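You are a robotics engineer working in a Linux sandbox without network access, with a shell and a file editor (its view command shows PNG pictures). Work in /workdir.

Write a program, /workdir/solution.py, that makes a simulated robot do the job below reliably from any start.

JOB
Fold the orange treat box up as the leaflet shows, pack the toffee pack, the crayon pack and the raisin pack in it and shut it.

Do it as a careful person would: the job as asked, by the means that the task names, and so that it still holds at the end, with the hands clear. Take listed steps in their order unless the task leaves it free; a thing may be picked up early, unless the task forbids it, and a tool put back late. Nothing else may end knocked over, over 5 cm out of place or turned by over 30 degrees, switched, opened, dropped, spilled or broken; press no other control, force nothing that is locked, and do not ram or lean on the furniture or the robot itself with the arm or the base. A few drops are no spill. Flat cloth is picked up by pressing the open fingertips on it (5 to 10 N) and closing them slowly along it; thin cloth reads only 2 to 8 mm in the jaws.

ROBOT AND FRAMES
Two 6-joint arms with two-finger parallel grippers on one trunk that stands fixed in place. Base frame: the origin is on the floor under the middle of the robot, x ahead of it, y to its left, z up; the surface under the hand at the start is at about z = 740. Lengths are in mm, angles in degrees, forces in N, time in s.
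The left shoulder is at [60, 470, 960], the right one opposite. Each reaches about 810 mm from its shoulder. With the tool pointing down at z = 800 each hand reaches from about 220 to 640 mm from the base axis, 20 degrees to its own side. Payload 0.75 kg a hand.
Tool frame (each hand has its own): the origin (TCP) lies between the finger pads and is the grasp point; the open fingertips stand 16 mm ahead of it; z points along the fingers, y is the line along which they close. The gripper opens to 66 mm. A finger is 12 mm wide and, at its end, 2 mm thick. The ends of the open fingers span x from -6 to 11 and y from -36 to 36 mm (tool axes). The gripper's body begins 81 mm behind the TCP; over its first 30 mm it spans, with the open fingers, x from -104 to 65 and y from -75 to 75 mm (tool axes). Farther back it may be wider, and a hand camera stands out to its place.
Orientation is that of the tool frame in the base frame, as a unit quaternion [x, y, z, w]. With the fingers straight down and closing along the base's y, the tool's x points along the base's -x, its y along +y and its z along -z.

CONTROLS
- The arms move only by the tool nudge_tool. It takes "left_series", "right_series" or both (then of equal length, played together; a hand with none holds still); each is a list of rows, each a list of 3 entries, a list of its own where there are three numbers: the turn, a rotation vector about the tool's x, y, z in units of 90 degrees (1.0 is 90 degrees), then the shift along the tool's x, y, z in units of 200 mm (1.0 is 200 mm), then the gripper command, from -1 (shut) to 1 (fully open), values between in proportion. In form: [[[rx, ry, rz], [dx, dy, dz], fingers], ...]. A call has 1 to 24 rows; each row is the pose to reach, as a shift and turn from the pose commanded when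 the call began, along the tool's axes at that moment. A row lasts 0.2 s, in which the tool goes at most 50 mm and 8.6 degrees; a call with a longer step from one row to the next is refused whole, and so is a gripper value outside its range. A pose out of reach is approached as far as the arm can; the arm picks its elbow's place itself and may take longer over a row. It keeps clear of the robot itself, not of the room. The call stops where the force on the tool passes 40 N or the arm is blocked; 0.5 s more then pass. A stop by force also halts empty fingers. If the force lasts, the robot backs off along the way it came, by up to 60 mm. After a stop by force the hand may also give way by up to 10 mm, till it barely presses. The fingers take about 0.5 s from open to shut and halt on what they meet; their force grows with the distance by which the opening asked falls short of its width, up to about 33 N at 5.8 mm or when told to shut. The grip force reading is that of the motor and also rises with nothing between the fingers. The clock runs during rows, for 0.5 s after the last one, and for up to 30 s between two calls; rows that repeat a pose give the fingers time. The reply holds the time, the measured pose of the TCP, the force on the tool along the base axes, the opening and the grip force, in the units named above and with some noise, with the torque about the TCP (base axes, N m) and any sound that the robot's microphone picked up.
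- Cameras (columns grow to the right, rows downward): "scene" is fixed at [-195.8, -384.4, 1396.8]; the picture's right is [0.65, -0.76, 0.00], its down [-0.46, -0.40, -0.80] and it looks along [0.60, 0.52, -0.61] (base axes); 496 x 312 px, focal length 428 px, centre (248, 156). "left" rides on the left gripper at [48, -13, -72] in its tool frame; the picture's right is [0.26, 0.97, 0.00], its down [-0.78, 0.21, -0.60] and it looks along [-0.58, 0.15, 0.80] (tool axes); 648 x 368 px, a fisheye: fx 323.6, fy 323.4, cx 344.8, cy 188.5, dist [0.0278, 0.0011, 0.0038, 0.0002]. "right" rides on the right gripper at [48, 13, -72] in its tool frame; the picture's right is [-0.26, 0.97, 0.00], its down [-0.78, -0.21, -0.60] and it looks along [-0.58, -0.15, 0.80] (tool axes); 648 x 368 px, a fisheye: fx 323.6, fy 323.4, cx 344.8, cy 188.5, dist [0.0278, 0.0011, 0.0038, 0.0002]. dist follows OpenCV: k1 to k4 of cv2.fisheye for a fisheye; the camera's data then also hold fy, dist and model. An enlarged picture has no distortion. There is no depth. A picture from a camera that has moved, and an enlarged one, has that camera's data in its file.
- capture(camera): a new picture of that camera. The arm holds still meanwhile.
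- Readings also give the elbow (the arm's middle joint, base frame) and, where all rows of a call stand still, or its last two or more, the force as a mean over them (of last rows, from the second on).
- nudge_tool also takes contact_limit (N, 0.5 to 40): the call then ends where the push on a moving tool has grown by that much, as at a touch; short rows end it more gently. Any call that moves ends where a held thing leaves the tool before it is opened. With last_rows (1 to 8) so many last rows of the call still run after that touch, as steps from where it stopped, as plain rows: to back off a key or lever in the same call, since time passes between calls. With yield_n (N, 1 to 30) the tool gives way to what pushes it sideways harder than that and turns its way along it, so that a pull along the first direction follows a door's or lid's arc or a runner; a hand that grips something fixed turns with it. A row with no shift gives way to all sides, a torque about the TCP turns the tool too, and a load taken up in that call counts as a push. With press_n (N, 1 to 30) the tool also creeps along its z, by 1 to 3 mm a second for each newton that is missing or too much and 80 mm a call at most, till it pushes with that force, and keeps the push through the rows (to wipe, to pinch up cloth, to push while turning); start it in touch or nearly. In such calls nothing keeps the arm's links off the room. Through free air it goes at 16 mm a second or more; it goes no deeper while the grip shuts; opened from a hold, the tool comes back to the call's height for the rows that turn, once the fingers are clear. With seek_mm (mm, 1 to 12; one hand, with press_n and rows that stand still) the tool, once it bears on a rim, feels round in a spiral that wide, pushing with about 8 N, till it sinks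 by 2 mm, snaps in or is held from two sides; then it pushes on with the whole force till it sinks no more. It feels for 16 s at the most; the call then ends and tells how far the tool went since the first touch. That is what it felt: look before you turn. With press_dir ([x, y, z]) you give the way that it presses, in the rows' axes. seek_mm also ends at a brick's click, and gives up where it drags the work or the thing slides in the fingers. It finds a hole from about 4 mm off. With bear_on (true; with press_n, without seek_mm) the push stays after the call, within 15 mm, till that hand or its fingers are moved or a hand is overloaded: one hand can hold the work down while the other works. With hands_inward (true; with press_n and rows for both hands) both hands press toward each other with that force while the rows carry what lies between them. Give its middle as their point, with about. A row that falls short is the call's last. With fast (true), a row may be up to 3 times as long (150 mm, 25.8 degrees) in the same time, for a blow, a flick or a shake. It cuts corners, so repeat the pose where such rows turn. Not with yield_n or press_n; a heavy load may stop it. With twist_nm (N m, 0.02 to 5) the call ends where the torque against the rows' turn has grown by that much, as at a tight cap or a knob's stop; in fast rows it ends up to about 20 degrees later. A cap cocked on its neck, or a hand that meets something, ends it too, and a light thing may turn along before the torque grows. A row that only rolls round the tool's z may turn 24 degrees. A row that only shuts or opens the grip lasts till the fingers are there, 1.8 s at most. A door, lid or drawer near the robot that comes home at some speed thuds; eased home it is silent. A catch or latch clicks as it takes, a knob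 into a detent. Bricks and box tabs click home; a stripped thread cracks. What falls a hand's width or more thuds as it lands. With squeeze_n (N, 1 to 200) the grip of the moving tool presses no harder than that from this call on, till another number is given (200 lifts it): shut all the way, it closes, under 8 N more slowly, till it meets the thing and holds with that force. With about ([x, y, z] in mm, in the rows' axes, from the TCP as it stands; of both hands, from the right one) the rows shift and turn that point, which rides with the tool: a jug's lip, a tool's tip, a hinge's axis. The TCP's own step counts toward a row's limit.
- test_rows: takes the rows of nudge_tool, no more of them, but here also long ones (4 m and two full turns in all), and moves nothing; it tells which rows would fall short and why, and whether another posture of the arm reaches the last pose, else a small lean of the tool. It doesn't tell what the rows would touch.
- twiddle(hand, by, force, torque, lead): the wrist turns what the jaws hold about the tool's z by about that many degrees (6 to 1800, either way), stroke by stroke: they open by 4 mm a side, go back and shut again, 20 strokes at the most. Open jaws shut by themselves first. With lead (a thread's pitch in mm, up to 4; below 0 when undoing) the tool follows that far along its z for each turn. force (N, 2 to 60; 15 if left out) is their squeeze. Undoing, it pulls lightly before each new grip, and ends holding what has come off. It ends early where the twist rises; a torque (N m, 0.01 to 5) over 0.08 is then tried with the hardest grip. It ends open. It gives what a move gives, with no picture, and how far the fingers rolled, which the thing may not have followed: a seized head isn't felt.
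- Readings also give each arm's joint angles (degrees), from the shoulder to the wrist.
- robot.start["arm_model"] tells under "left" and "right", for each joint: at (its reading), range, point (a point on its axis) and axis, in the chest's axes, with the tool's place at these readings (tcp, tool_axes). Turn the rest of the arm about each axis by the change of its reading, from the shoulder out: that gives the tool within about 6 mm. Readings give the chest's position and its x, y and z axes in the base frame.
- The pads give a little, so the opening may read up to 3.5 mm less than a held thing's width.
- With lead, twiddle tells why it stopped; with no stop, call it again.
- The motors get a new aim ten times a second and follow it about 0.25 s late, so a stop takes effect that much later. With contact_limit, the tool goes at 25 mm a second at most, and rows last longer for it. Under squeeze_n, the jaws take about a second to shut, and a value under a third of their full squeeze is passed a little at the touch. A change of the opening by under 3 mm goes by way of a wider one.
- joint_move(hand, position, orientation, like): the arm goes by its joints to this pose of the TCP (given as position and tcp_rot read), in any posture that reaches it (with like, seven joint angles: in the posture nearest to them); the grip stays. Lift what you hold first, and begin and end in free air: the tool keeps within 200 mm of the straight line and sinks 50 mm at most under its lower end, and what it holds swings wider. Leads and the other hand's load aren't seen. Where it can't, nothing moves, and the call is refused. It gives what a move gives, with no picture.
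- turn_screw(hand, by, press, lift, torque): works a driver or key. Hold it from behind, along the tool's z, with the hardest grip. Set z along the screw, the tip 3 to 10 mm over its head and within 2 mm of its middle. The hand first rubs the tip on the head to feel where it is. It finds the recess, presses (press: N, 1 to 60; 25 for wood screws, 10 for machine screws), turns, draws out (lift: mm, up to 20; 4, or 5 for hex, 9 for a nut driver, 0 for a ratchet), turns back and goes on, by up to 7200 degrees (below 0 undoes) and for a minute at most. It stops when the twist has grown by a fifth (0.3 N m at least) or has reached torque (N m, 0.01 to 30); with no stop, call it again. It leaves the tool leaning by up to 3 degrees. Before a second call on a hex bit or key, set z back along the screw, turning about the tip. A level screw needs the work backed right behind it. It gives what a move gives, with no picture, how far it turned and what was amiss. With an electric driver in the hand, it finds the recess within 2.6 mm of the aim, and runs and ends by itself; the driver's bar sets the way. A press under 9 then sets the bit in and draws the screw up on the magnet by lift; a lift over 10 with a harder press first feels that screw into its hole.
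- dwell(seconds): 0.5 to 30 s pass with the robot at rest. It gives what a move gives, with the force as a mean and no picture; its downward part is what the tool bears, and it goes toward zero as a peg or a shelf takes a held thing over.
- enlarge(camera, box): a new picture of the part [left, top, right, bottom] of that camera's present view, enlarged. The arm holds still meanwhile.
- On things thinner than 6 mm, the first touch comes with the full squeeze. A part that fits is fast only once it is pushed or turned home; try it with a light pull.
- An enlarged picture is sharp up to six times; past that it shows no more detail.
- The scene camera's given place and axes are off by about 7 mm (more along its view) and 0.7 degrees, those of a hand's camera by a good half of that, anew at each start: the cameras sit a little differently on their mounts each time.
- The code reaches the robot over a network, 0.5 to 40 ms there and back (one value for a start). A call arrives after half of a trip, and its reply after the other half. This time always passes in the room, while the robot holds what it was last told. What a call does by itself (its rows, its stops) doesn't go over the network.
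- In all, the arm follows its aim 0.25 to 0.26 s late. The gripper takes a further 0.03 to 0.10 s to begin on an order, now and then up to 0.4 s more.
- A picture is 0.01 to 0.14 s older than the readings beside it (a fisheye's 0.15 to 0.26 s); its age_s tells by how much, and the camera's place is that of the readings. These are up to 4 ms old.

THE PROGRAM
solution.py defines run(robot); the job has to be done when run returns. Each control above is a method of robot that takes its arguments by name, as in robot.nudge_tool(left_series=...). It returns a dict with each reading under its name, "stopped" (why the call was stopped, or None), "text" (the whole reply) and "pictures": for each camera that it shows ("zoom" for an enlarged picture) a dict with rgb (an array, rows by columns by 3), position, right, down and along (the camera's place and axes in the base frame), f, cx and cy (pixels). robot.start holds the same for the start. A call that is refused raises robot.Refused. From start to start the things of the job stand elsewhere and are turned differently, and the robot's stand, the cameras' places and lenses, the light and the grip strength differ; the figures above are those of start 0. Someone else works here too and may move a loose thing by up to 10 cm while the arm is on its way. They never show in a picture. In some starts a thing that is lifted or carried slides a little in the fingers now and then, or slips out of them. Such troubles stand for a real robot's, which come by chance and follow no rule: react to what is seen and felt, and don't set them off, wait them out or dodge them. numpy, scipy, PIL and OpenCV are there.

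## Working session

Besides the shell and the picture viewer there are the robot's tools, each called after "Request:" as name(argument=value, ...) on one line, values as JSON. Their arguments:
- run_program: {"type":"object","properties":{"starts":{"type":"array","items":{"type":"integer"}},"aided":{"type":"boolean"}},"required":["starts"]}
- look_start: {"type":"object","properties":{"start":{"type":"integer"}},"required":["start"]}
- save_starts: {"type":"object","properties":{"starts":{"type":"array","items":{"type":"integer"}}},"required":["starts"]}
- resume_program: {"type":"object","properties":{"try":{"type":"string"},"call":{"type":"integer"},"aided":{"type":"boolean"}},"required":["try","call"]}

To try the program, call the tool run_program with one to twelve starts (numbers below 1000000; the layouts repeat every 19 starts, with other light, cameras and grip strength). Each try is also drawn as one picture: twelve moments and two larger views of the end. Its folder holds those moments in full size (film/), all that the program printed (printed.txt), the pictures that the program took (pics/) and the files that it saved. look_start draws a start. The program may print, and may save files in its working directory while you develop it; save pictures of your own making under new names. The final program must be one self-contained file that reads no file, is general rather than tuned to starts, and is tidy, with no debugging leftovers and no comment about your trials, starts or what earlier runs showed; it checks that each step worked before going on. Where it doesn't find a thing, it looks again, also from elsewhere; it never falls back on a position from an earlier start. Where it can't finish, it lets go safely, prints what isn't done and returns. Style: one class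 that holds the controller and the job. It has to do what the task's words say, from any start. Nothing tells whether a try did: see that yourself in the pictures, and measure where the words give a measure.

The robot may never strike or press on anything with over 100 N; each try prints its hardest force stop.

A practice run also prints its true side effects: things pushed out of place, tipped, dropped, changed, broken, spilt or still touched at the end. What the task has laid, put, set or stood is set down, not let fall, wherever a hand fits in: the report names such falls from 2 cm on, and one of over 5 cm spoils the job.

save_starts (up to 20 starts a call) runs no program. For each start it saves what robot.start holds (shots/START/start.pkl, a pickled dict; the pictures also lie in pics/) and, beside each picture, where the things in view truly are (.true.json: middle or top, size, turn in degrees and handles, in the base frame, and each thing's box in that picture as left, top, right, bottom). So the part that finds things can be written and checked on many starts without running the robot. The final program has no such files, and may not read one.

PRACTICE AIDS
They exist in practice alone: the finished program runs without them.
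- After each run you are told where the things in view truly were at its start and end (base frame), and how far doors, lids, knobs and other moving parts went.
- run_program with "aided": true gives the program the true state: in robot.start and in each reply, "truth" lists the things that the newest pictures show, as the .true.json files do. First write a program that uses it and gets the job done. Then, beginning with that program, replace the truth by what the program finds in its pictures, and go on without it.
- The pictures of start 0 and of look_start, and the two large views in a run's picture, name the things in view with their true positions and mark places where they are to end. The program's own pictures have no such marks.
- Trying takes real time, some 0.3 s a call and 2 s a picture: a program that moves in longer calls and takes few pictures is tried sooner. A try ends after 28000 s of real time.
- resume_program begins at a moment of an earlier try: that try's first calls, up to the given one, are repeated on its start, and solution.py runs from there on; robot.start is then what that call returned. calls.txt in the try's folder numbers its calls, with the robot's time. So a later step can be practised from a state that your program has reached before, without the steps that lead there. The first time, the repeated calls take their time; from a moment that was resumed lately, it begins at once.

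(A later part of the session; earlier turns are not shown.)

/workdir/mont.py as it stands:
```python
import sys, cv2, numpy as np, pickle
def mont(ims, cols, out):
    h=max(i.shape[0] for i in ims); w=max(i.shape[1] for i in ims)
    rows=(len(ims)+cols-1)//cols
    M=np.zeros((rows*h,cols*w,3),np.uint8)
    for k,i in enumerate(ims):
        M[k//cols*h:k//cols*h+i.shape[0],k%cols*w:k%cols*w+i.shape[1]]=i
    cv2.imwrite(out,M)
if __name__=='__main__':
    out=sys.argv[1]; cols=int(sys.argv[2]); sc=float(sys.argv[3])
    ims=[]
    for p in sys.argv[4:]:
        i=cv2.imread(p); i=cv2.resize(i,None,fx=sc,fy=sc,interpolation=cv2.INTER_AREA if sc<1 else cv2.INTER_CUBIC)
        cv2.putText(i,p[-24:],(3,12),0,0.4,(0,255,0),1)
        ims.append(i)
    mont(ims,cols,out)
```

```bash
cd /workdir && rm -f v/a.png && R=runs/092_start119/pics && python3 mont.py v/a.png 2 1.0 $R/39[35]_right.png $R/415_right.png $R/469_left.png $R/507_left.png $R/517_left.png $R/560_left.png $R/622_left.png && W=150 ./ev 092_start119 490 26 16
```

```text
464 travel L[16 129 191] e[1 0 1] F[-4 1 -1] w65 box[-1 0 1] 0 T=52 L=53 F=83 rw=87 rt=85 lw=87 ri=94 lt=88 ro=89
466 travel L[89 100 93] e[4 0 3] F[-4 3 -1] w59 box[0 0 1] 0 T=52 L=53 F=83 rw=87 lw=87 lt=88 rt=85 lo=89 li=91
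467 back_up L[85 0 18] e[5 0 2] F[2 -1 2] w59 box[0 0 1] 0 T=52 B=92 L=54 F=83 rw=87 rt=85 ri=94 li=91
471 back_up L[69 4 8] e[0 4 -4] F[5 -5 -2] w59 box[0 0 1] 0 B=92 T=52 L=54 F=83 rw=87 li=91 lo=89 ri=94 lt=88
472 back_up L[72 2 6] e[2 2 1] F[-5 7 4] w60 box[0 0 1] 0 B=92 T=53 L=54 F=83 rw=87 li=91 ri=94 lo=89 lt=88
474 tuck_in R[-37 -10 121] e[0 1 5] F[-1 -2 -1] w47 box[3 2 1] 0 B=92 T=64 L=46 rw=87 li=91 ri=94 F=83 lo=89 ro=89
475 tuck_in R[-33 -9 111] e[-2 2 2] F[-1 -1 3] w47 box[3 2 1] 0 B=92 T=78 L=47 rw=87 F=83 li=91 ri=94 lo=89 lw=87
476 insist R[-32 -9 111] e[-1 2 1] F[-2 -1 3] w47 box[3 2 1] 0 B=92 T=80 L=47 rw=87 F=83 li=91 ri=94 lo=89 lw=87
477 tuck_in R[-28 -9 106] e[-1 2 3] F[-2 0 3] w47 box[3 2 1] 0 B=92 T=91 L=47 rw=87 F=83 li=91 ri=94 lw=87 rt=85
478 insist R[-27 -11 108] e[0 0 5] F[-4 -3 2] w47 box[2 1 1] 1 B=92 T=93 L=46 rw=87 F=83 li=91 ri=94 lw=87 rt=85
479 tuck_in R[-25 -10 103] e[-1 1 5] F[-2 2 3] w47 box[3 1 1] 0 T=100 B=92 L=47 rw=87 F=83 lw=87 li=91 rt=85 ri=94
480 insist R[-22 -10 101] e[0 1 2] F[-3 1 3] w47 box[3 1 1] 0 T=105 B=92 L=48 rw=87 F=83 lw=87 rt=85 li=91 ri=94
481 tuck_in R[-20 -10 100] e[1 1 4] F[-4 -5 3] w47 box[3 1 1] 0 T=108 B=92 L=48 rw=87 F=83 lw=87 rt=85 li=91 ri=94
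482 insist R[-20 -11 99] e[0 1 4] F[-1 1 3] w47 box[3 1 1] 0 T=108 B=92 L=48 rw=87 F=83 rt=85 lw=87 li=91 ri=94
483 tuck_in R[-25 -11 91] e[2 0 3] F[-2 -3 4] w29 box[3 1 1] 0 T=111 B=92 L=54 F=83 rw=87 rt=85 lw=87 li=91
484 insist R[-27 -11 90] e[1 0 1] F[0 4 2] w29 box[3 1 1] 0 T=109 B=92 L=55 F=83 rw=87 rt=85 lw=87 li=91
485 tuck_in R[-30 -11 81] e[0 0 3] F[-3 -2 4] w29 box[3 1 1] 0 T=107 B=92 L=61 F=83 rw=88 rt=85 lw=88 li=91
486 insist R[-30 -11 81] e[0 0 2] F[-2 0 4] w29 box[3 1 1] 0 T=107 B=92 L=61 F=83 rw=88 rt=85 lw=88 li=91
487 tuck_in R[-33 -10 73] e[0 1 3] F[-1 2 4] w30 box[3 1 1] 0 T=105 B=92 L=66 F=83 rw=88 rt=85 lw=88 ri=94
488 insist R[-34 -10 71] e[-1 1 1] F[-5 -2 4] w30 box[3 1 1] 0 T=104 B=92 F=83 L=68 rw=88 rt=85 lw=88 ri=94
489 tuck_in R[-33 -10 64] e[-1 1 3] F[-3 1 4] w30 box[3 1 1] 0 T=105 B=92 F=83 L=72 rw=88 rt=85 ri=94 lw=88
490 insist R[-33 -10 64] e[0 1 2] F[-6 -6 3] w30 box[3 1 1] 0 T=106 B=92 F=83 L=72 rw=88 rt=85 ri=94 lw=88
491 tuck_in R[-36 -11 64] e[1 0 3] F[1 4 -1] w30 box[3 -1 1] 0 T=100 B=92 F=83 L=73 rw=88 rt=85 ri=94 lw=88
492 tuck_in R[-40 -12 63] e[0 0 2] F[1 4 -2] w29 box[1 -2 1] 0 B=92 T=96 F=83 L=75 rw=88 rt=85 ri=94 lw=88
493 let_go L[83 7 72] e[0 4 -3] F[-1 0 -2] w59 box[1 -2 1] 0 T=96 F=83 L=75 B=92 rw=88 rt=85 ri=94 lw=88 ro=89
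494 shut L[15 41 76] e[-1 3 -3] F[4 -3 -1] w0 box[1 -2 1] 0 T=96 F=83 L=75 lt=88 lw=88 li=91 lo=89 B=92 rw=88
498 shut L[14 38 64] e[1 0 0] F[1 0 5] w0 box[1 -2 1] 0 T=96 L=75 lw=88 F=83 lt=88 li=91 lo=89 B=92 rw=88
499 let_go R[-67 -80 137] e[0 2 3] F[1 4 -2] w29 box[1 -2 1] 0 L=76 lw=88 lt=88 li=91 lo=89 B=92 T=96 F=83 rw=88
500 shut L[15 35 62] e[5 -2 14] F[-2 6 20] w0 box[2 -5 1] -1 L=77 lt=88 lw=88 li=91 lo=89 B=92 T=96 F=83 rw=88
503 shut L[13 42 123] e[3 4 1] F[-1 0 -2] w0 box[0 -1 1] 0 L=76 lt=88 lw=88 li=91 T=96 lo=89 B=92 rt=85 rw=88
504 travel R[-50 -300 212] e[0 0 2] F[3 2 0] w65 box[0 -1 1] 0 L=76 lt=88 lw=88 li=91 T=96 lo=89 B=92 F=83 rw=88
506 travel L[15 131 192] e[0 1 2] F[3 -3 -1] w65 box[0 -1 1] 0 lt=88 lw=88 lo=89 li=91 L=76 T=96 B=92 F=83
```

View /workdir/v/a.png

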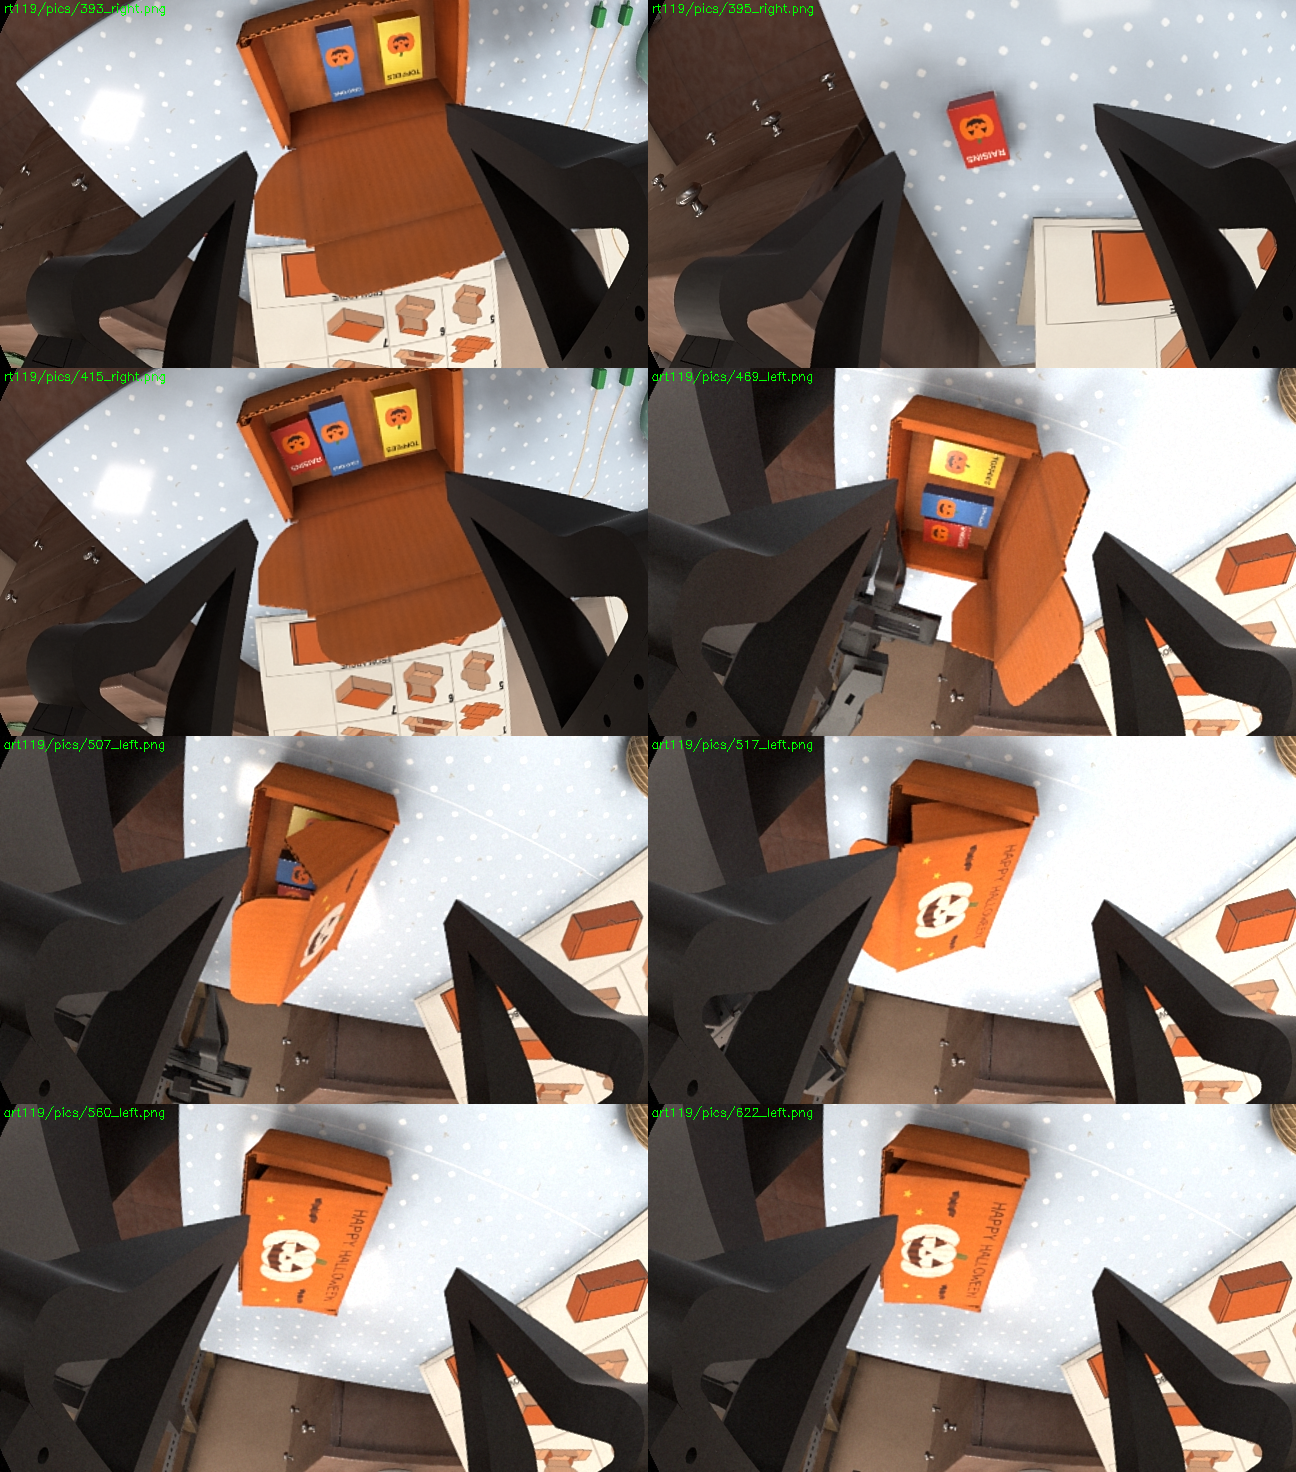

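```bash
cd /workdir && W=120 ./ev 092_start119 345 8 22; for s in runs/092_*; do echo $s; grep -B4 'MARK fold_wings' $s/out.txt | cut -c1-100; done
```

```text
337 carry R[-17 -170 38] e[-2 0 0] F[-1 -4 1] w35 box[-4 1 1] -1 rt=85 ro=89 ri=94 F=86 lt=88 B=86
339 put_in R[-8 41 58] e[1 -2 -4] F[-3 -5 0] w35 box[-4 1 1] -1 lt=88 li=91 lo=89 F=86 B=86 rt=85 ri=94
343 release_pack R[3 45 16] e[0 1 0] F[-3 -6 2] w35 box[-4 1 1] -1 li=91 lo=89 lt=88 B=86 F=86 ri=94 rt=85
344 release_pack R[3 42 14] e[0 0 -2] F[4 6 -2] w41 box[-7 7 1] -4 li=91 lo=89 lt=88 B=86 F=86 ri=94 rt=85
345 release_pack R[-20 21 113] e[0 0 -2] F[-2 -7 0] w41 box[-7 7 1] -4 lt=88 F=86 li=91 rt=85 lo=89 B=86
346 travel R[-69 -18 191] e[1 1 1] F[3 6 1] w65 box[-7 7 1] -4 rt=85 lt=88 F=86 ri=94 ro=89 lo=89
348 travel R[115 -223 134] e[1 2 -1] F[1 1 2] w65 box[-4 0 1] 0 lt=88 lo=89 li=91 rt=85
350 travel R[169 -242 51] e[0 2 1] F[1 1 2] w52 box[-4 0 1] 0 lt=88 lo=89 li=91 rt=85
351 take_pack R[170 -242 33] e[0 2 2] F[1 1 2] w52 box[-4 0 1] 0 lt=88 lo=89 li=91 ro=89
355 take_pack R[173 -242 13] e[4 3 4] F[-3 -2 2] w52 box[-4 0 1] 0 lt=88 lo=89 li=91 ro=89
356 grip R[172 -242 12] e[2 3 3] F[4 3 0] w33 box[-4 0 1] 0 lt=88 lo=89 li=91 ro=89
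357 take_pack R[170 -244 39] e[0 0 0] F[3 2 -2] w33 box[-4 0 1] 0 lt=88 lo=89 li=91 ro=89
358 carry R[-10 -167 43] e[5 2 4] F[-2 -3 2] w33 box[-4 0 1] 0 rt=85 ro=89 ri=94 F=86 lt=88 B=86
360 put_in R[-4 -39 66] e[5 5 2] F[-3 -7 0] w33 box[-4 0 1] 0 rt=85 ri=94 ro=89 F=86 B=86 lt=88
364 release_pack R[8 -37 34] e[4 7 17] F[-4 -7 10] w33 box[1 4 1] 0 rt=85 ri=94 ro=89 F=86 B=86 li=91 lt=88
365 release_pack R[8 -38 28] e[4 6 12] F[0 4 7] w38 box[1 3 1] 0 ri=94 rt=85 ro=89 B=86 F=86 li=91 lt=88
366 release_pack R[-19 -19 121] e[0 3 6] F[2 6 -1] w38 box[0 0 1] 0 rt=85 F=86 ri=94 ro=89 lt=88 B=86
367 travel R[-66 -21 195] e[3 -1 5] F[0 1 -2] w65 box[0 0 1] 0 lt=88 rt=85 F=86 lo=89 ri=94 li=91
runs/092_start114
  look 405 g190 0.99 at[364.8 50.7 -0.7] z0 err[-4.2 -5.3 -0.7]
  pack crayon [377.   47.6   2.1] g111 0.87 h17
  pack toffee [373.8  91.7   1.6] g76 0.93 h18
  pack raisin [361.9   1.7  -0.6] g94 0.98 h18
MARK fold_wings call 405 t 752.6 wall 1515 {'nud': 1347, 'cap': 107, 'dwe': 46} 08:53:47
runs/092_start115
  look 374 g149 0.89 at[365.1 65.7 3. ] z-0 err[6.1 -0.3 -0. ]
  pack crayon [374.   65.5   3.7] g106 0.79 h17
  pack toffee [365.5 113.4   3.4] g68 0.79 h18
  pack raisin [369.4  16.9   4.6] g113 0.90 h18
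MARK fold_wings call 374 t 715.6 wall 1483 {'nud': 1317, 'cap': 103, 'dwe': 48} 08:53:11
runs/092_start119
  look 368 g170 0.91 at[362.8 63.1 -1.8] z-0 err[3.8 -0.9 0.2]
  pack crayon [370.9  44.1   0.7] g118 0.99 h17
  pack toffee [374.  101.8  -1.5] g96 0.94 h18
  pack raisin [361.7  10.7   0.7] g77 0.96 h18
MARK fold_wings call 368 t 692.5 wall 1487 {'nud': 1326, 'cap': 98, 'dwe': 49} 08:53:01
runs/092_start120
  look 389 g166 0.90 at[361.7 54.8 7.3] z-0 err[2.7 -3.2 -0.7]
  pack crayon [378.3  56.2   9.9] g106 0.80 h17
  pack toffee [367.7  99.5   5.2] g82 0.95 h18
  pack raisin [368.7   7.3   9.6] g115 0.96 h18
MARK fold_wings call 389 t 725.9 wall 1570 {'nud': 1390, 'cap': 118, 'dwe': 47} 08:52:55
runs/092_start123
  look 418 g185 0.99 at[363.1 60.3 4.7] z-0 err[4.1 -1.7 -0.3]
  pack crayon [357.4 101.9   6.3] g74 0.62 h17
  pack toffee [366.4  59.   10.1] g123 0.74 h18
  pack raisin [368.5  11.1   4.7] g116 0.98 h18
MARK fold_wings call 418 t 773.2 wall 1561 {'nud': 1391, 'cap': 110, 'dwe': 43} 08:54:34
runs/092_start124
  look 387 g122 0.86 at[357.2 81.5 -0.1] z-0 err[-1.8 1.5 -1.1] rt=84~3(77) ri=96~3(102)
  pack crayon [370.2  72.7   1.1] g48 0.87 h17
  pack toffee [364.2  32.3   4.8] g25 0.86 h18
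  pack raisin [362.4 131.2  -6.6] g54 0.77 h18
MARK fold_wings call 387 t 721.2 wall 1474 {'nud': 1306, 'cap': 108, 'dwe': 47} 08:52:10
runs/092_start125
  look 397 g158 0.91 at[363.2 54.1 -0.2] z-1 err[5.2 -1.9 -0.2]
  pack crayon [382.4  39.5   5.8] g97 0.78 h17
  pack toffee [375.    2.   -0.5] g120 0.98 h18
  pack raisin [368.8 102.5   2. ] g81 1.00 h18
MARK fold_wings call 397 t 748.6 wall 1625 {'nud': 1440, 'cap': 116, 'dwe': 51} 08:53:51
runs/092_start127
  look 386 g150 0.91 at[362.1 59.7 0.1] z-0 err[2.1 1.7 0.1]
  pack crayon [374.7  61.2   2. ] g105 0.88 h17
  pack toffee [360.4  10.2   2.3] g92 0.77 h18
  pack raisin [361.5 111.2   1.4] g75 0.93 h18
MARK fold_wings call 386 t 731.2 wall 1586 {'nud': 1398, 'cap': 126, 'dwe': 49} 08:53:08
runs/092_start128
  look 386 g197 0.99 at[367.8 59.5 3.5] z0 err[0.8 -2.5 0.5]
  pack crayon [376.5  58.9   6.3] g115 0.74 h17
  pack toffee [377.6 104.9   3.8] g86 0.95 h18
  pack raisin [371.3  10.5   5.1] g104 0.93 h18
MARK fold_wings call 386 t 726.1 wall 1517 {'nud': 1338, 'cap': 118, 'dwe': 48} 08:52:52
runs/092_start129
  look 405 g171 0.90 at[364.2 59.6 0.9] z-0 err[3.2 2.6 -0.1]
  pack crayon [383.1  63.1  -6.6] g52 0.76 h17
  pack toffee [377.8 104.9   0.6] g29 0.83 h18
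  pack raisin [364.5  11.8  -1.1] g117 0.93 h18
MARK fold_wings call 405 t 764.2 wall 1587 {'nud': 1397, 'cap': 128, 'dwe': 46} 08:53:57
runs/092_start131
  look 360 g168 0.92 at[363.3 58. -0. ] z-1 err[1.3 -1. -0. ]
  pack crayon [374.9  46.1   2.6] g108 0.89 h17
  pack toffee [372.  110.    2.9] g57 0.86 h18
  pack raisin [360.2   5.7   3.8] g70 0.90 h18
MARK fold_wings call 360 t 693.5 wall 1513 {'nud': 1338, 'cap': 110, 'dwe': 51} 08:51:58
runs/092_start132
  look 410 g161 0.90 at[368.2 59.8 6.6] z0 err[4.2 0.8 0.6]
  pack crayon [361.4 106.8   4.9] g23 0.74 h17
  pack toffee [375.2  65.8   4. ] g101 0.84 h18
  pack raisin [368.9   9.8   5.1] g106 0.96 h18
MARK fold_wings call 410 t 779.8 wall 1557 {'nud': 1368, 'cap': 115, 'dwe': 59} 08:53:20
```

```bash
cd /workdir && cat src/m_ctrl.py src/n_look.py
```

```text
class BoxPacker:
    """Drives both arms and does the job."""

    def __init__(self, robot):
        self.robot = robot
        self.reply = robot.start
        self.arms = {hand: make_arm(robot.start, hand) for hand in HANDS}
        self.options, self.clicks, self.edge = {}, 0, -220.0
        self.origin, self.axes, self.angles = np.array([360.0, 125.0, TABLE]), np.eye(3), dict.fromkeys(HINGES, 0.0)
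        self.packs, self.packed, self.carried, self.holding, self.view = {}, {}, None, {}, None

    # ------------------------------------------------------------------ arms

    def pose(self, hand, aimed=False):
        """Where the middle of the fingertips is (or is aimed), and the tool axes, in the base frame."""
        arm = self.arms[hand]
        place, frame = forward(arm, (arm.goal if aimed else arm.read) + arm.offset)[:2]
        return place + frame @ TIP, frame

    def joints_for(self, hand, tip, frame, near=None):
        """Joint readings that put the fingertips at a pose, or None where it is out of reach."""
        arm = self.arms[hand]
        q = inverse(arm, tip - frame @ TIP, frame, (arm.goal if near is None else near) + arm.offset)
        if q is None or np.any(q - arm.offset < JOINT_LOW) or np.any(q - arm.offset > JOINT_HIGH):
            return None
        return q - arm.offset

    def take_reply(self, reply):
        self.reply = reply
        self.clicks += bool(re.search(r"heard:.*click", reply["text"]))
        for hand, arm in self.arms.items():
            angles = np.radians(reply[hand + "_joint angles"])[JOINTS]
            frame = Rotation.from_quat(reply[hand + "_tcp_rot"]).as_matrix()
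            q = inverse(arm, np.array(reply[hand + "_position"]), frame, angles)
            arm.read = angles if q is None else q

    def send(self, tracks):
        """Plays, for each hand, an equally long list of (joint command, opening)."""
        count = len(next(iter(tracks.values())))
        before = {hand: self.arms[hand].sent for hand in tracks}
        rows = []
        for k in range(count):
            parts = 1
            for hand, track in tracks.items():
                a, b = (forward(self.arms[hand], q) for q in (before[hand], track[k][0]))
                size = max(np.linalg.norm(a[0] - b[0]) / 46, np.linalg.norm(rotvec(a[1].T @ b[1])) / 0.14)
                parts = max(parts, int(np.ceil(size)))
            for part in range(1, parts + 1):
                rows.append({hand: (before[hand] + (track[k][0] - before[hand]) * part / parts, track[k][1])
                             for hand, track in tracks.items()})
            before = {hand: track[k][0] for hand, track in tracks.items()}
        for first in range(0, len(rows), 24):
            batch, series = rows[first:first + 24], {}
            for hand in tracks:
                arm = self.arms[hand]
                p0, r0 = forward(arm, arm.sent)[:2]
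                series[hand + "_series"] = [
                    [(rotvec(r0.T @ r) / (np.pi / 2)).tolist(), (r0.T @ (p - p0) / 200).tolist(), 2 * width / FULL - 1]
                    for (p, r, _, _), width in ((forward(arm, row[hand][0]), row[hand][1]) for row in batch)]
            try:
                self.take_reply(self.robot.nudge_tool(**series, **self.options))
            except self.robot.Refused as refusal:
                for hand in tracks:
                    self.arms[hand].goal = self.arms[hand].read.copy()
                raise Setback("a move was refused: %s" % refusal)
            self.options = {}
            stopped = self.reply["stopped"] or ("out of reach" if "out of reach" in self.reply["text"] else "")
            for hand, arm in self.arms.items():
                if hand in tracks:
                    arm.sent, arm.width = batch[-1][hand]
                if stopped and (hand in tracks or hand + " hand" in stopped):
                    arm.sent = arm.read.copy()
            if "left the tool" in stopped:
                done = first + int(re.search(r"row (\d+)", stopped).group(1)) - 1
                return self.send({hand: [row[hand] for row in rows[done:]] for hand in tracks})
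            if stopped:
                for hand in tracks:
                    self.arms[hand].goal = self.arms[hand].read.copy()
                raise Setback("a move was cut short: " + stopped)

    def follow(self, paths, hold=0, free=True):
        """Follows lists of (joint readings, opening), leading each joint by what friction holds it back."""
        count = max(len(path) for path in paths.values()) + hold
        tracks, runs = {}, {}
        for hand, path in paths.items():
            arm = self.arms[hand]
            at, command, run, track = arm.read.copy(), arm.sent - arm.lead, np.zeros(6), []
            for k in range(count):
                q, width = path[min(k, len(path) - 1)]
                step = q - at
                moves = np.abs(step) > np.radians(0.03)
                command = np.where(moves, q - np.where(step > 0, arm.lag[1], arm.lag[0]), command)
                run = np.where(moves, np.where(run * step > 0, run + step, step), run)
                at = np.where(moves, q, at)
                arm.lead = arm.extra + (deflection(arm, q, arm.push) if arm.push.any() else 0)
                track.append((command + arm.lead, width))
            arm.goal, tracks[hand], runs[hand] = path[-1][0], track, run
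        self.send(tracks)
        if free and hold:
            for hand, run in runs.items():
                arm = self.arms[hand]
                miss = arm.read - arm.sent - np.where(run > 0, arm.lag[1], arm.lag[0])
                astray = (np.abs(run) > np.radians(1.0)) & (np.abs(miss) > 2.5 * LAG_SPREAD)
                arm.sent = arm.sent + miss * astray
                for j in np.flatnonzero((np.abs(run) > np.radians(0.1)) & ~astray):
                    arm.lag[int(run[j] > 0), j] += 0.6 * miss[j]
                arm.lag = np.clip(arm.lag, JOINT_LAG - LAG_SPREAD, JOINT_LAG + LAG_SPREAD)

    def plan(self, hand, poses, step=8.0):
        """Joint path along straight lines through poses (tip, frame, opening) of the base frame."""
        arm = self.arms[hand]
        tip, frame = self.pose(hand, aimed=True)
        q, width, path = arm.goal, arm.width, []
        for to_tip, to_frame, to_width in poses:
            to_width = width if to_width is None else to_width
            twist = rotvec(frame.T @ to_frame)
            parts = int(max(1, np.ceil(np.linalg.norm(to_tip - tip) / step),
                            np.ceil(np.degrees(np.linalg.norm(twist)) / min(7.0, step / 2))))
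            for t in np.arange(1, parts + 1) / parts:
                q = self.joints_for(hand, tip + (to_tip - tip) * t, frame @ rot(twist * t), q)
                if q is None:
                    raise Setback("the %s hand cannot reach %s" % (hand, np.round(to_tip)))
                path.append((q, width + (to_width - width) * t))
            tip, frame, width = to_tip, to_frame, to_width
        return path

    def settle(self, hands, within=0.8, tries=3):
        """Corrects hands in free air until their fingertips are where they are aimed."""
        for _ in range(tries):
            late = [hand for hand in hands
                    if np.linalg.norm(self.pose(hand)[0] - self.pose(hand, aimed=True)[0]) > within]
            if not late:
                return
            self.follow({hand: [(self.arms[hand].goal, self.arms[hand].width)] for hand in late}, hold=1)

    def insist(self, hands, tries=2):
        """Leans harder on what holds the hands back from where they are aimed."""
        for _ in range(tries):
            for hand in hands:
                arm = self.arms[hand]
                arm.extra = np.clip(arm.extra + (arm.goal - arm.read) * SOFT_JOINTS, -0.14, 0.14)
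            self.follow({hand: [(self.arms[hand].goal, self.arms[hand].width)] for hand in hands}, hold=1, free=False)

    def posture(self, hand, tip, frame):
        """Joint readings for a pose with the wrist not flipped, or None."""
        arm = self.arms[hand]
        for roll, twist in ((0, 0), (1.4, 0), (-1.4, 0), (0, 2), (0, -2), (1.4, 2), (1.4, -2), (-1.4, 2), (-1.4, -2)):
            q = inverse(arm, tip - frame @ TIP, frame, np.array([arm.rest[0], 0.6, 1.6, roll, 1.0, twist]))
            if q is not None:
                q = (q - arm.offset + np.pi) % (2 * np.pi) - np.pi
                if q[4] > 0 and np.all(q > JOINT_LOW) and np.all(q < JOINT_HIGH):
                    return q
        return None

    def clear_way(self, hand, goal, width, margin):
        """Joint readings to pass through, up to the goal, that keep clear of the box, the room and the other arm."""
        arm, other = self.arms[hand], self.arms[OTHER[hand]]
        other, box = arm_shape(other, other.goal, other.width), self.to_base(box_points(self.angles))

        def clearance(q):
            shape = arm_shape(arm, q, width)
            return min(arm_gap(shape, other) - 4, room_left(shape, self.edge) - 8, gap_to_hand(shape, box) - margin,
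                       shape.points[:, 2].min() - TABLE - 15 - margin)

        def lifted(q):
            place, frame = forward(arm, q + arm.offset)[:2]
            return [self.joints_for(hand, place + frame @ TIP + np.array(shift) * (1, SIDE[hand], 1), frame, q)
                    for shift in ((0, 0, 60), (0, 70, 40), (0, 80, 120))]

        @lru_cache(maxsize=None)
        def leg(first, last):
            count = 3 + int(np.abs(stops[last] - stops[first]).max() / 0.12)
            return min(clearance(q) for q in np.linspace(stops[first], stops[last], count))

        stops = [arm.goal, goal, self.posture(hand, PARKED[hand], attitude(0))] + lifted(arm.goal) + lifted(goal)
        ways = [(0, *out, *hub, *back, 1) for out in ((), (3,), (4,), (5,)) for hub in ((), (2,))
                for back in ((), (6,), (7,), (8,))]
        ways = [list(zip(way, way[1:])) for way in ways if all(stops[k] is not None for k in way)]
        ways.sort(key=lambda way: sum(np.abs(stops[a] - stops[b]).max() + 0.1 for a, b in way))
        enough = min(16.0, clearance(arm.goal) - 2, clearance(goal) - 2)
        chosen = next((way for way in ways if all(leg(*pair) >= enough for pair in way)), None)
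        chosen = chosen or max(ways, key=lambda way: min(leg(*pair) for pair in way))
        return [stops[last] for _, last in chosen]

    def travel(self, hand, tip, frame, width=None, hold=0, margin=0.0):
        """Goes by the joints, through free air, to a pose of the base frame."""
        arm = self.arms[hand]
        goal = self.posture(hand, np.asarray(tip, float), frame)
        if goal is None:
            raise Setback("the %s hand cannot reach %s" % (hand, np.round(tip)))
        width = arm.width if width is None else width
        if np.abs(goal - arm.goal).max() < 0.02 and width == arm.width:
            return
        path, at = [], arm.goal
        for stop in self.clear_way(hand, goal, max(width, self.reply[hand + "_grip_width"]), margin):
            path += [(q, width) for q in np.linspace(at, stop, 2 + int(np.abs(stop - at).max() / 0.13))[1:]]
            at = stop
        self.follow({hand: path}, hold=hold)

    def approach(self, hand, point, frame, width=None, **options):
        """Travels to a pose of the box's frame."""
        self.travel(hand, self.to_base(point), self.axes @ frame, width, **options)

    def park(self, hand):
        self.travel(hand, PARKED[hand], attitude(0), FULL)

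    def press(self, hand, force):
        """Bears down on what the fingertips touch, without sliding, until the hand is moved again."""
        arm = self.arms[hand]
        lead = deflection(arm, arm.read, -force * UP)
        slack = (arm.lag[0] - arm.lag[1]) / 2
        command = arm.read - arm.lag.mean(0) + lead + np.clip(lead, -slack, slack)
        arm.goal = arm.read.copy()
        self.send({hand: [(arm.sent + (command - arm.sent) * t, arm.width) for t in (0.5, 1.0)]})

    def bear(self, hand, force):
        """Has a hand bear down with this force on top of its next moves."""
        self.arms[hand].push = -force * UP

    def relax(self, hand):
        """Has a hand push on nothing from its next move on."""
        self.arms[hand].push, self.arms[hand].extra = np.zeros(3), np.zeros(6)

    def loosen(self, hand, width):
        """Takes all push off a hand where it is, and only then opens its fingers."""
        arm = self.arms[hand]
        self.relax(hand)
        arm.lead = np.zeros(6)
        self.press(hand, 0)
        self.squeeze(200)
        self.follow({hand: [(arm.read, width)]}, hold=2, free=False)

    def squeeze(self, force):
        """Limits the grip of the hand that moves next."""
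        self.options = {"squeeze_n": force}

    def wait(self, seconds):
        self.take_reply(self.robot.dwell(seconds=seconds))

    def to_base(self, points):
        return self.origin + np.asarray(points, float) @ self.axes.T

    def to_box(self, point):
        return (np.asarray(point, float) - self.origin) @ self.axes

    def go(self, step=8.0, hold=0, free=False, exact=False, **routes):
        """Moves hands together through waypoints (point, frame, opening) given in the box's frame."""
        paths = {}
        for hand, route in routes.items():
            frame, poses = self.pose(hand, aimed=True)[1], []
            for point, *more in route:
                frame = self.axes @ more[0] if more and more[0] is not None else frame
                poses.append((self.to_base(point), frame, more[1] if len(more) > 1 else None))
            paths[hand] = self.plan(hand, poses, step)
        self.follow(paths, hold=max(hold, int(exact)), free=free or exact)
        if exact:
            self.settle(list(routes))

    def move(self, hand, *route, **options):
        self.go(**options, **{hand: route})

    def aim(self, hand):
        """The pose at which a hand is aimed, in the box's frame."""
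        tip, frame = self.pose(hand, aimed=True)
        return self.to_box(tip), self.axes.T @ frame

    def tip(self, hand):
        """Where a hand's fingertips are, in the box's frame."""
        return self.to_box(self.pose(hand)[0])

    # ------------------------------------------------------------------ looking

    def snap(self, hand):
        """A picture from a hand's camera, placed by the arm's calibration."""
        arm = self.arms[hand]
        picture = self.robot.capture(camera=hand)["pictures"][hand]
        return make_view(picture, *camera_pose(arm, arm.read + arm.offset, arm.mount))

    def box_pose(self):
        return np.r_[self.origin[:2], np.degrees(np.arctan2(self.axes[1, 0], self.axes[0, 0]))]

    def put_box(self, x, y, degrees=0.0, z=TABLE):
        self.origin, self.axes = np.array([x, y, z], float), turn(UP, degrees)

    def calibrate(self):
        """Finds the flat blank, and from pictures of it how far the arms and cameras are from where they read."""
        sightings, mounts, blank = [], {}, self.box_pose()
        for hand in HANDS:
            self.park(OTHER[hand])
            views = []
            for tip, *angles in SURVEY[hand]:
                self.travel(hand, tip, attitude(*angles), FULL, hold=2, margin=25.0)
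                views.append(self.snap(hand))
                fit = locate_camera(views[-1], blank)
                for degrees in (-25, 25):
                    if fit.share < 0.8:
                        fit = max(fit, locate_camera(views[-1], blank + (0, 0, degrees)), key=merit)
                if fit.share >= 0.8 and fit.good >= 60:
                    sightings.append((hand, self.arms[hand].read.copy(), fit))
                    blank = (blank + fit.blank) / 2 if len(sightings) > 1 else fit.blank
            mounts[hand] = locate_mount(self.arms[hand], views)
            if sum(seen == hand for seen, _, _ in sightings) < 4 or mounts[hand].good < 100:
                raise Setback("the %s hand's camera does not see enough of the flat box" % hand)
        blank, errors, misses = calibrate_arms(self.arms, sightings, mounts, blank)
        self.put_box(*blank)
        if np.sort(misses)[-2] > 5 or misses.max() > 12:
            raise Setback("the pictures of the flat box do not agree")
        for hand, arm in self.arms.items():
            arm.offset, arm.mount = np.radians(errors[hand][:6]), errors[hand][6:]

    def fit_box(self, views, loose):
        """Fits the box's pose and folds to pictures; the loose folds may be far from what is expected."""
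        def model(values):
            return placed(box_faces(dict(zip(HINGES, values[4:]))), *values[:4])

        def draw(values):
            faces = model(values)
            return [pixel_loops(view, faces) for view in views]

        guess = np.r_[self.box_pose(), TABLE, [self.angles[name] for name in HINGES]]
        spread = np.r_[20.0, 20.0, 10.0, 1.0, [25.0 if name in loose else 3.0 for name in HINGES]]
        evidences = [card_evidence(view) for view in views]
        fit = fit_outline(evidences, draw, guess, spread, guess, (16, 10, 6, 4, 3))
        if fit.share < 0.95:
            firm = np.r_[spread[:4], np.full(len(HINGES), 2.0)]
            fit = max(fit, fit_outline(evidences, draw, guess, firm, guess, (16, 8, 4, 3)), key=merit)
        if fit.share < 0.93:
            free = np.eye(len(guess))[spread > 5]
            rough = climb(list(zip(views, evidences)), lambda change: model(guess + change @ free), np.zeros(len(free)),
                          free @ spread * 2, (0.8, 0.4, 0.2, 0.08))
            start = guess + rough @ free
            second = fit_outline(evidences, draw, np.r_[start[:3], guess[3:]], spread, start, (10, 6, 4, 3))
            fit = max(fit, second, key=merit)
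        if fit.share < 0.8:
            faces = box_faces(self.angles)
            shifts = product(range(-120, 121, 30), range(-120, 121, 30), (-30, -10, 10, 30))
            rough = climb(list(zip(views, evidences)), lambda pose: placed(faces, *pose), guess[:3],
                          np.array([150.0, 150.0, 60.0]), (0.1, 0.05, 0.02), guess[:3] + list(shifts))
            start = np.r_[rough, guess[3:]]
            moved = fit_outline(evidences, draw, start, spread, start, (16, 10, 6, 4, 3))
            fit = max(fit, moved, key=merit)
        return fit

    def look(self, hand, pose=None, expect=None):
        """Looks at the box, from elsewhere too if need be, and updates its pose and folds."""
        self.angles.update(expect or {})
        loose = set(expect or ())
        for name in [pose] + [name for name in LOOKS[hand] if name != pose]:
            if name:
                point, *angles = LOOKS[hand][name]
                self.approach(hand, point, attitude(*angles), FULL, hold=2)
            self.view = self.snap(hand)
            fit = self.fit_box([self.view], loose)
            if fit.share > 0.7 and fit.good > 60:
                shift = np.linalg.norm(fit.values[:2] - self.origin[:2])
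                self.put_box(*fit.values[:4])
                self.angles = dict(zip(HINGES, fit.values[4:]))
                if self.holding and shift > 25:
                    raise Setback("the box is not where it was being held")
                return
            loose = set(HINGES)
        raise Setback("the box is not to be made out")

    def find_packs(self, names):
        """Looks over the table until all these packs are found."""
        missing = set(names)
        for tip, *angles in SEARCH:
            self.travel("right", tip, attitude(*angles), FULL, hold=2)
            view = self.snap("right")
            if tip == SEARCH[0][0]:
                self.edge = min(table_edge(view) or self.edge, -215.0)
            for name in sorted(missing):
                fit = locate_pack(view, name)
                if fit and fit.share > 0.6 and fit.good > 70:
                    self.packs[name] = fit
                    missing.remove(name)
            if not missing:
                return
        raise Setback("the %s pack is not to be seen" % " and the ".join(sorted(missing)))
```

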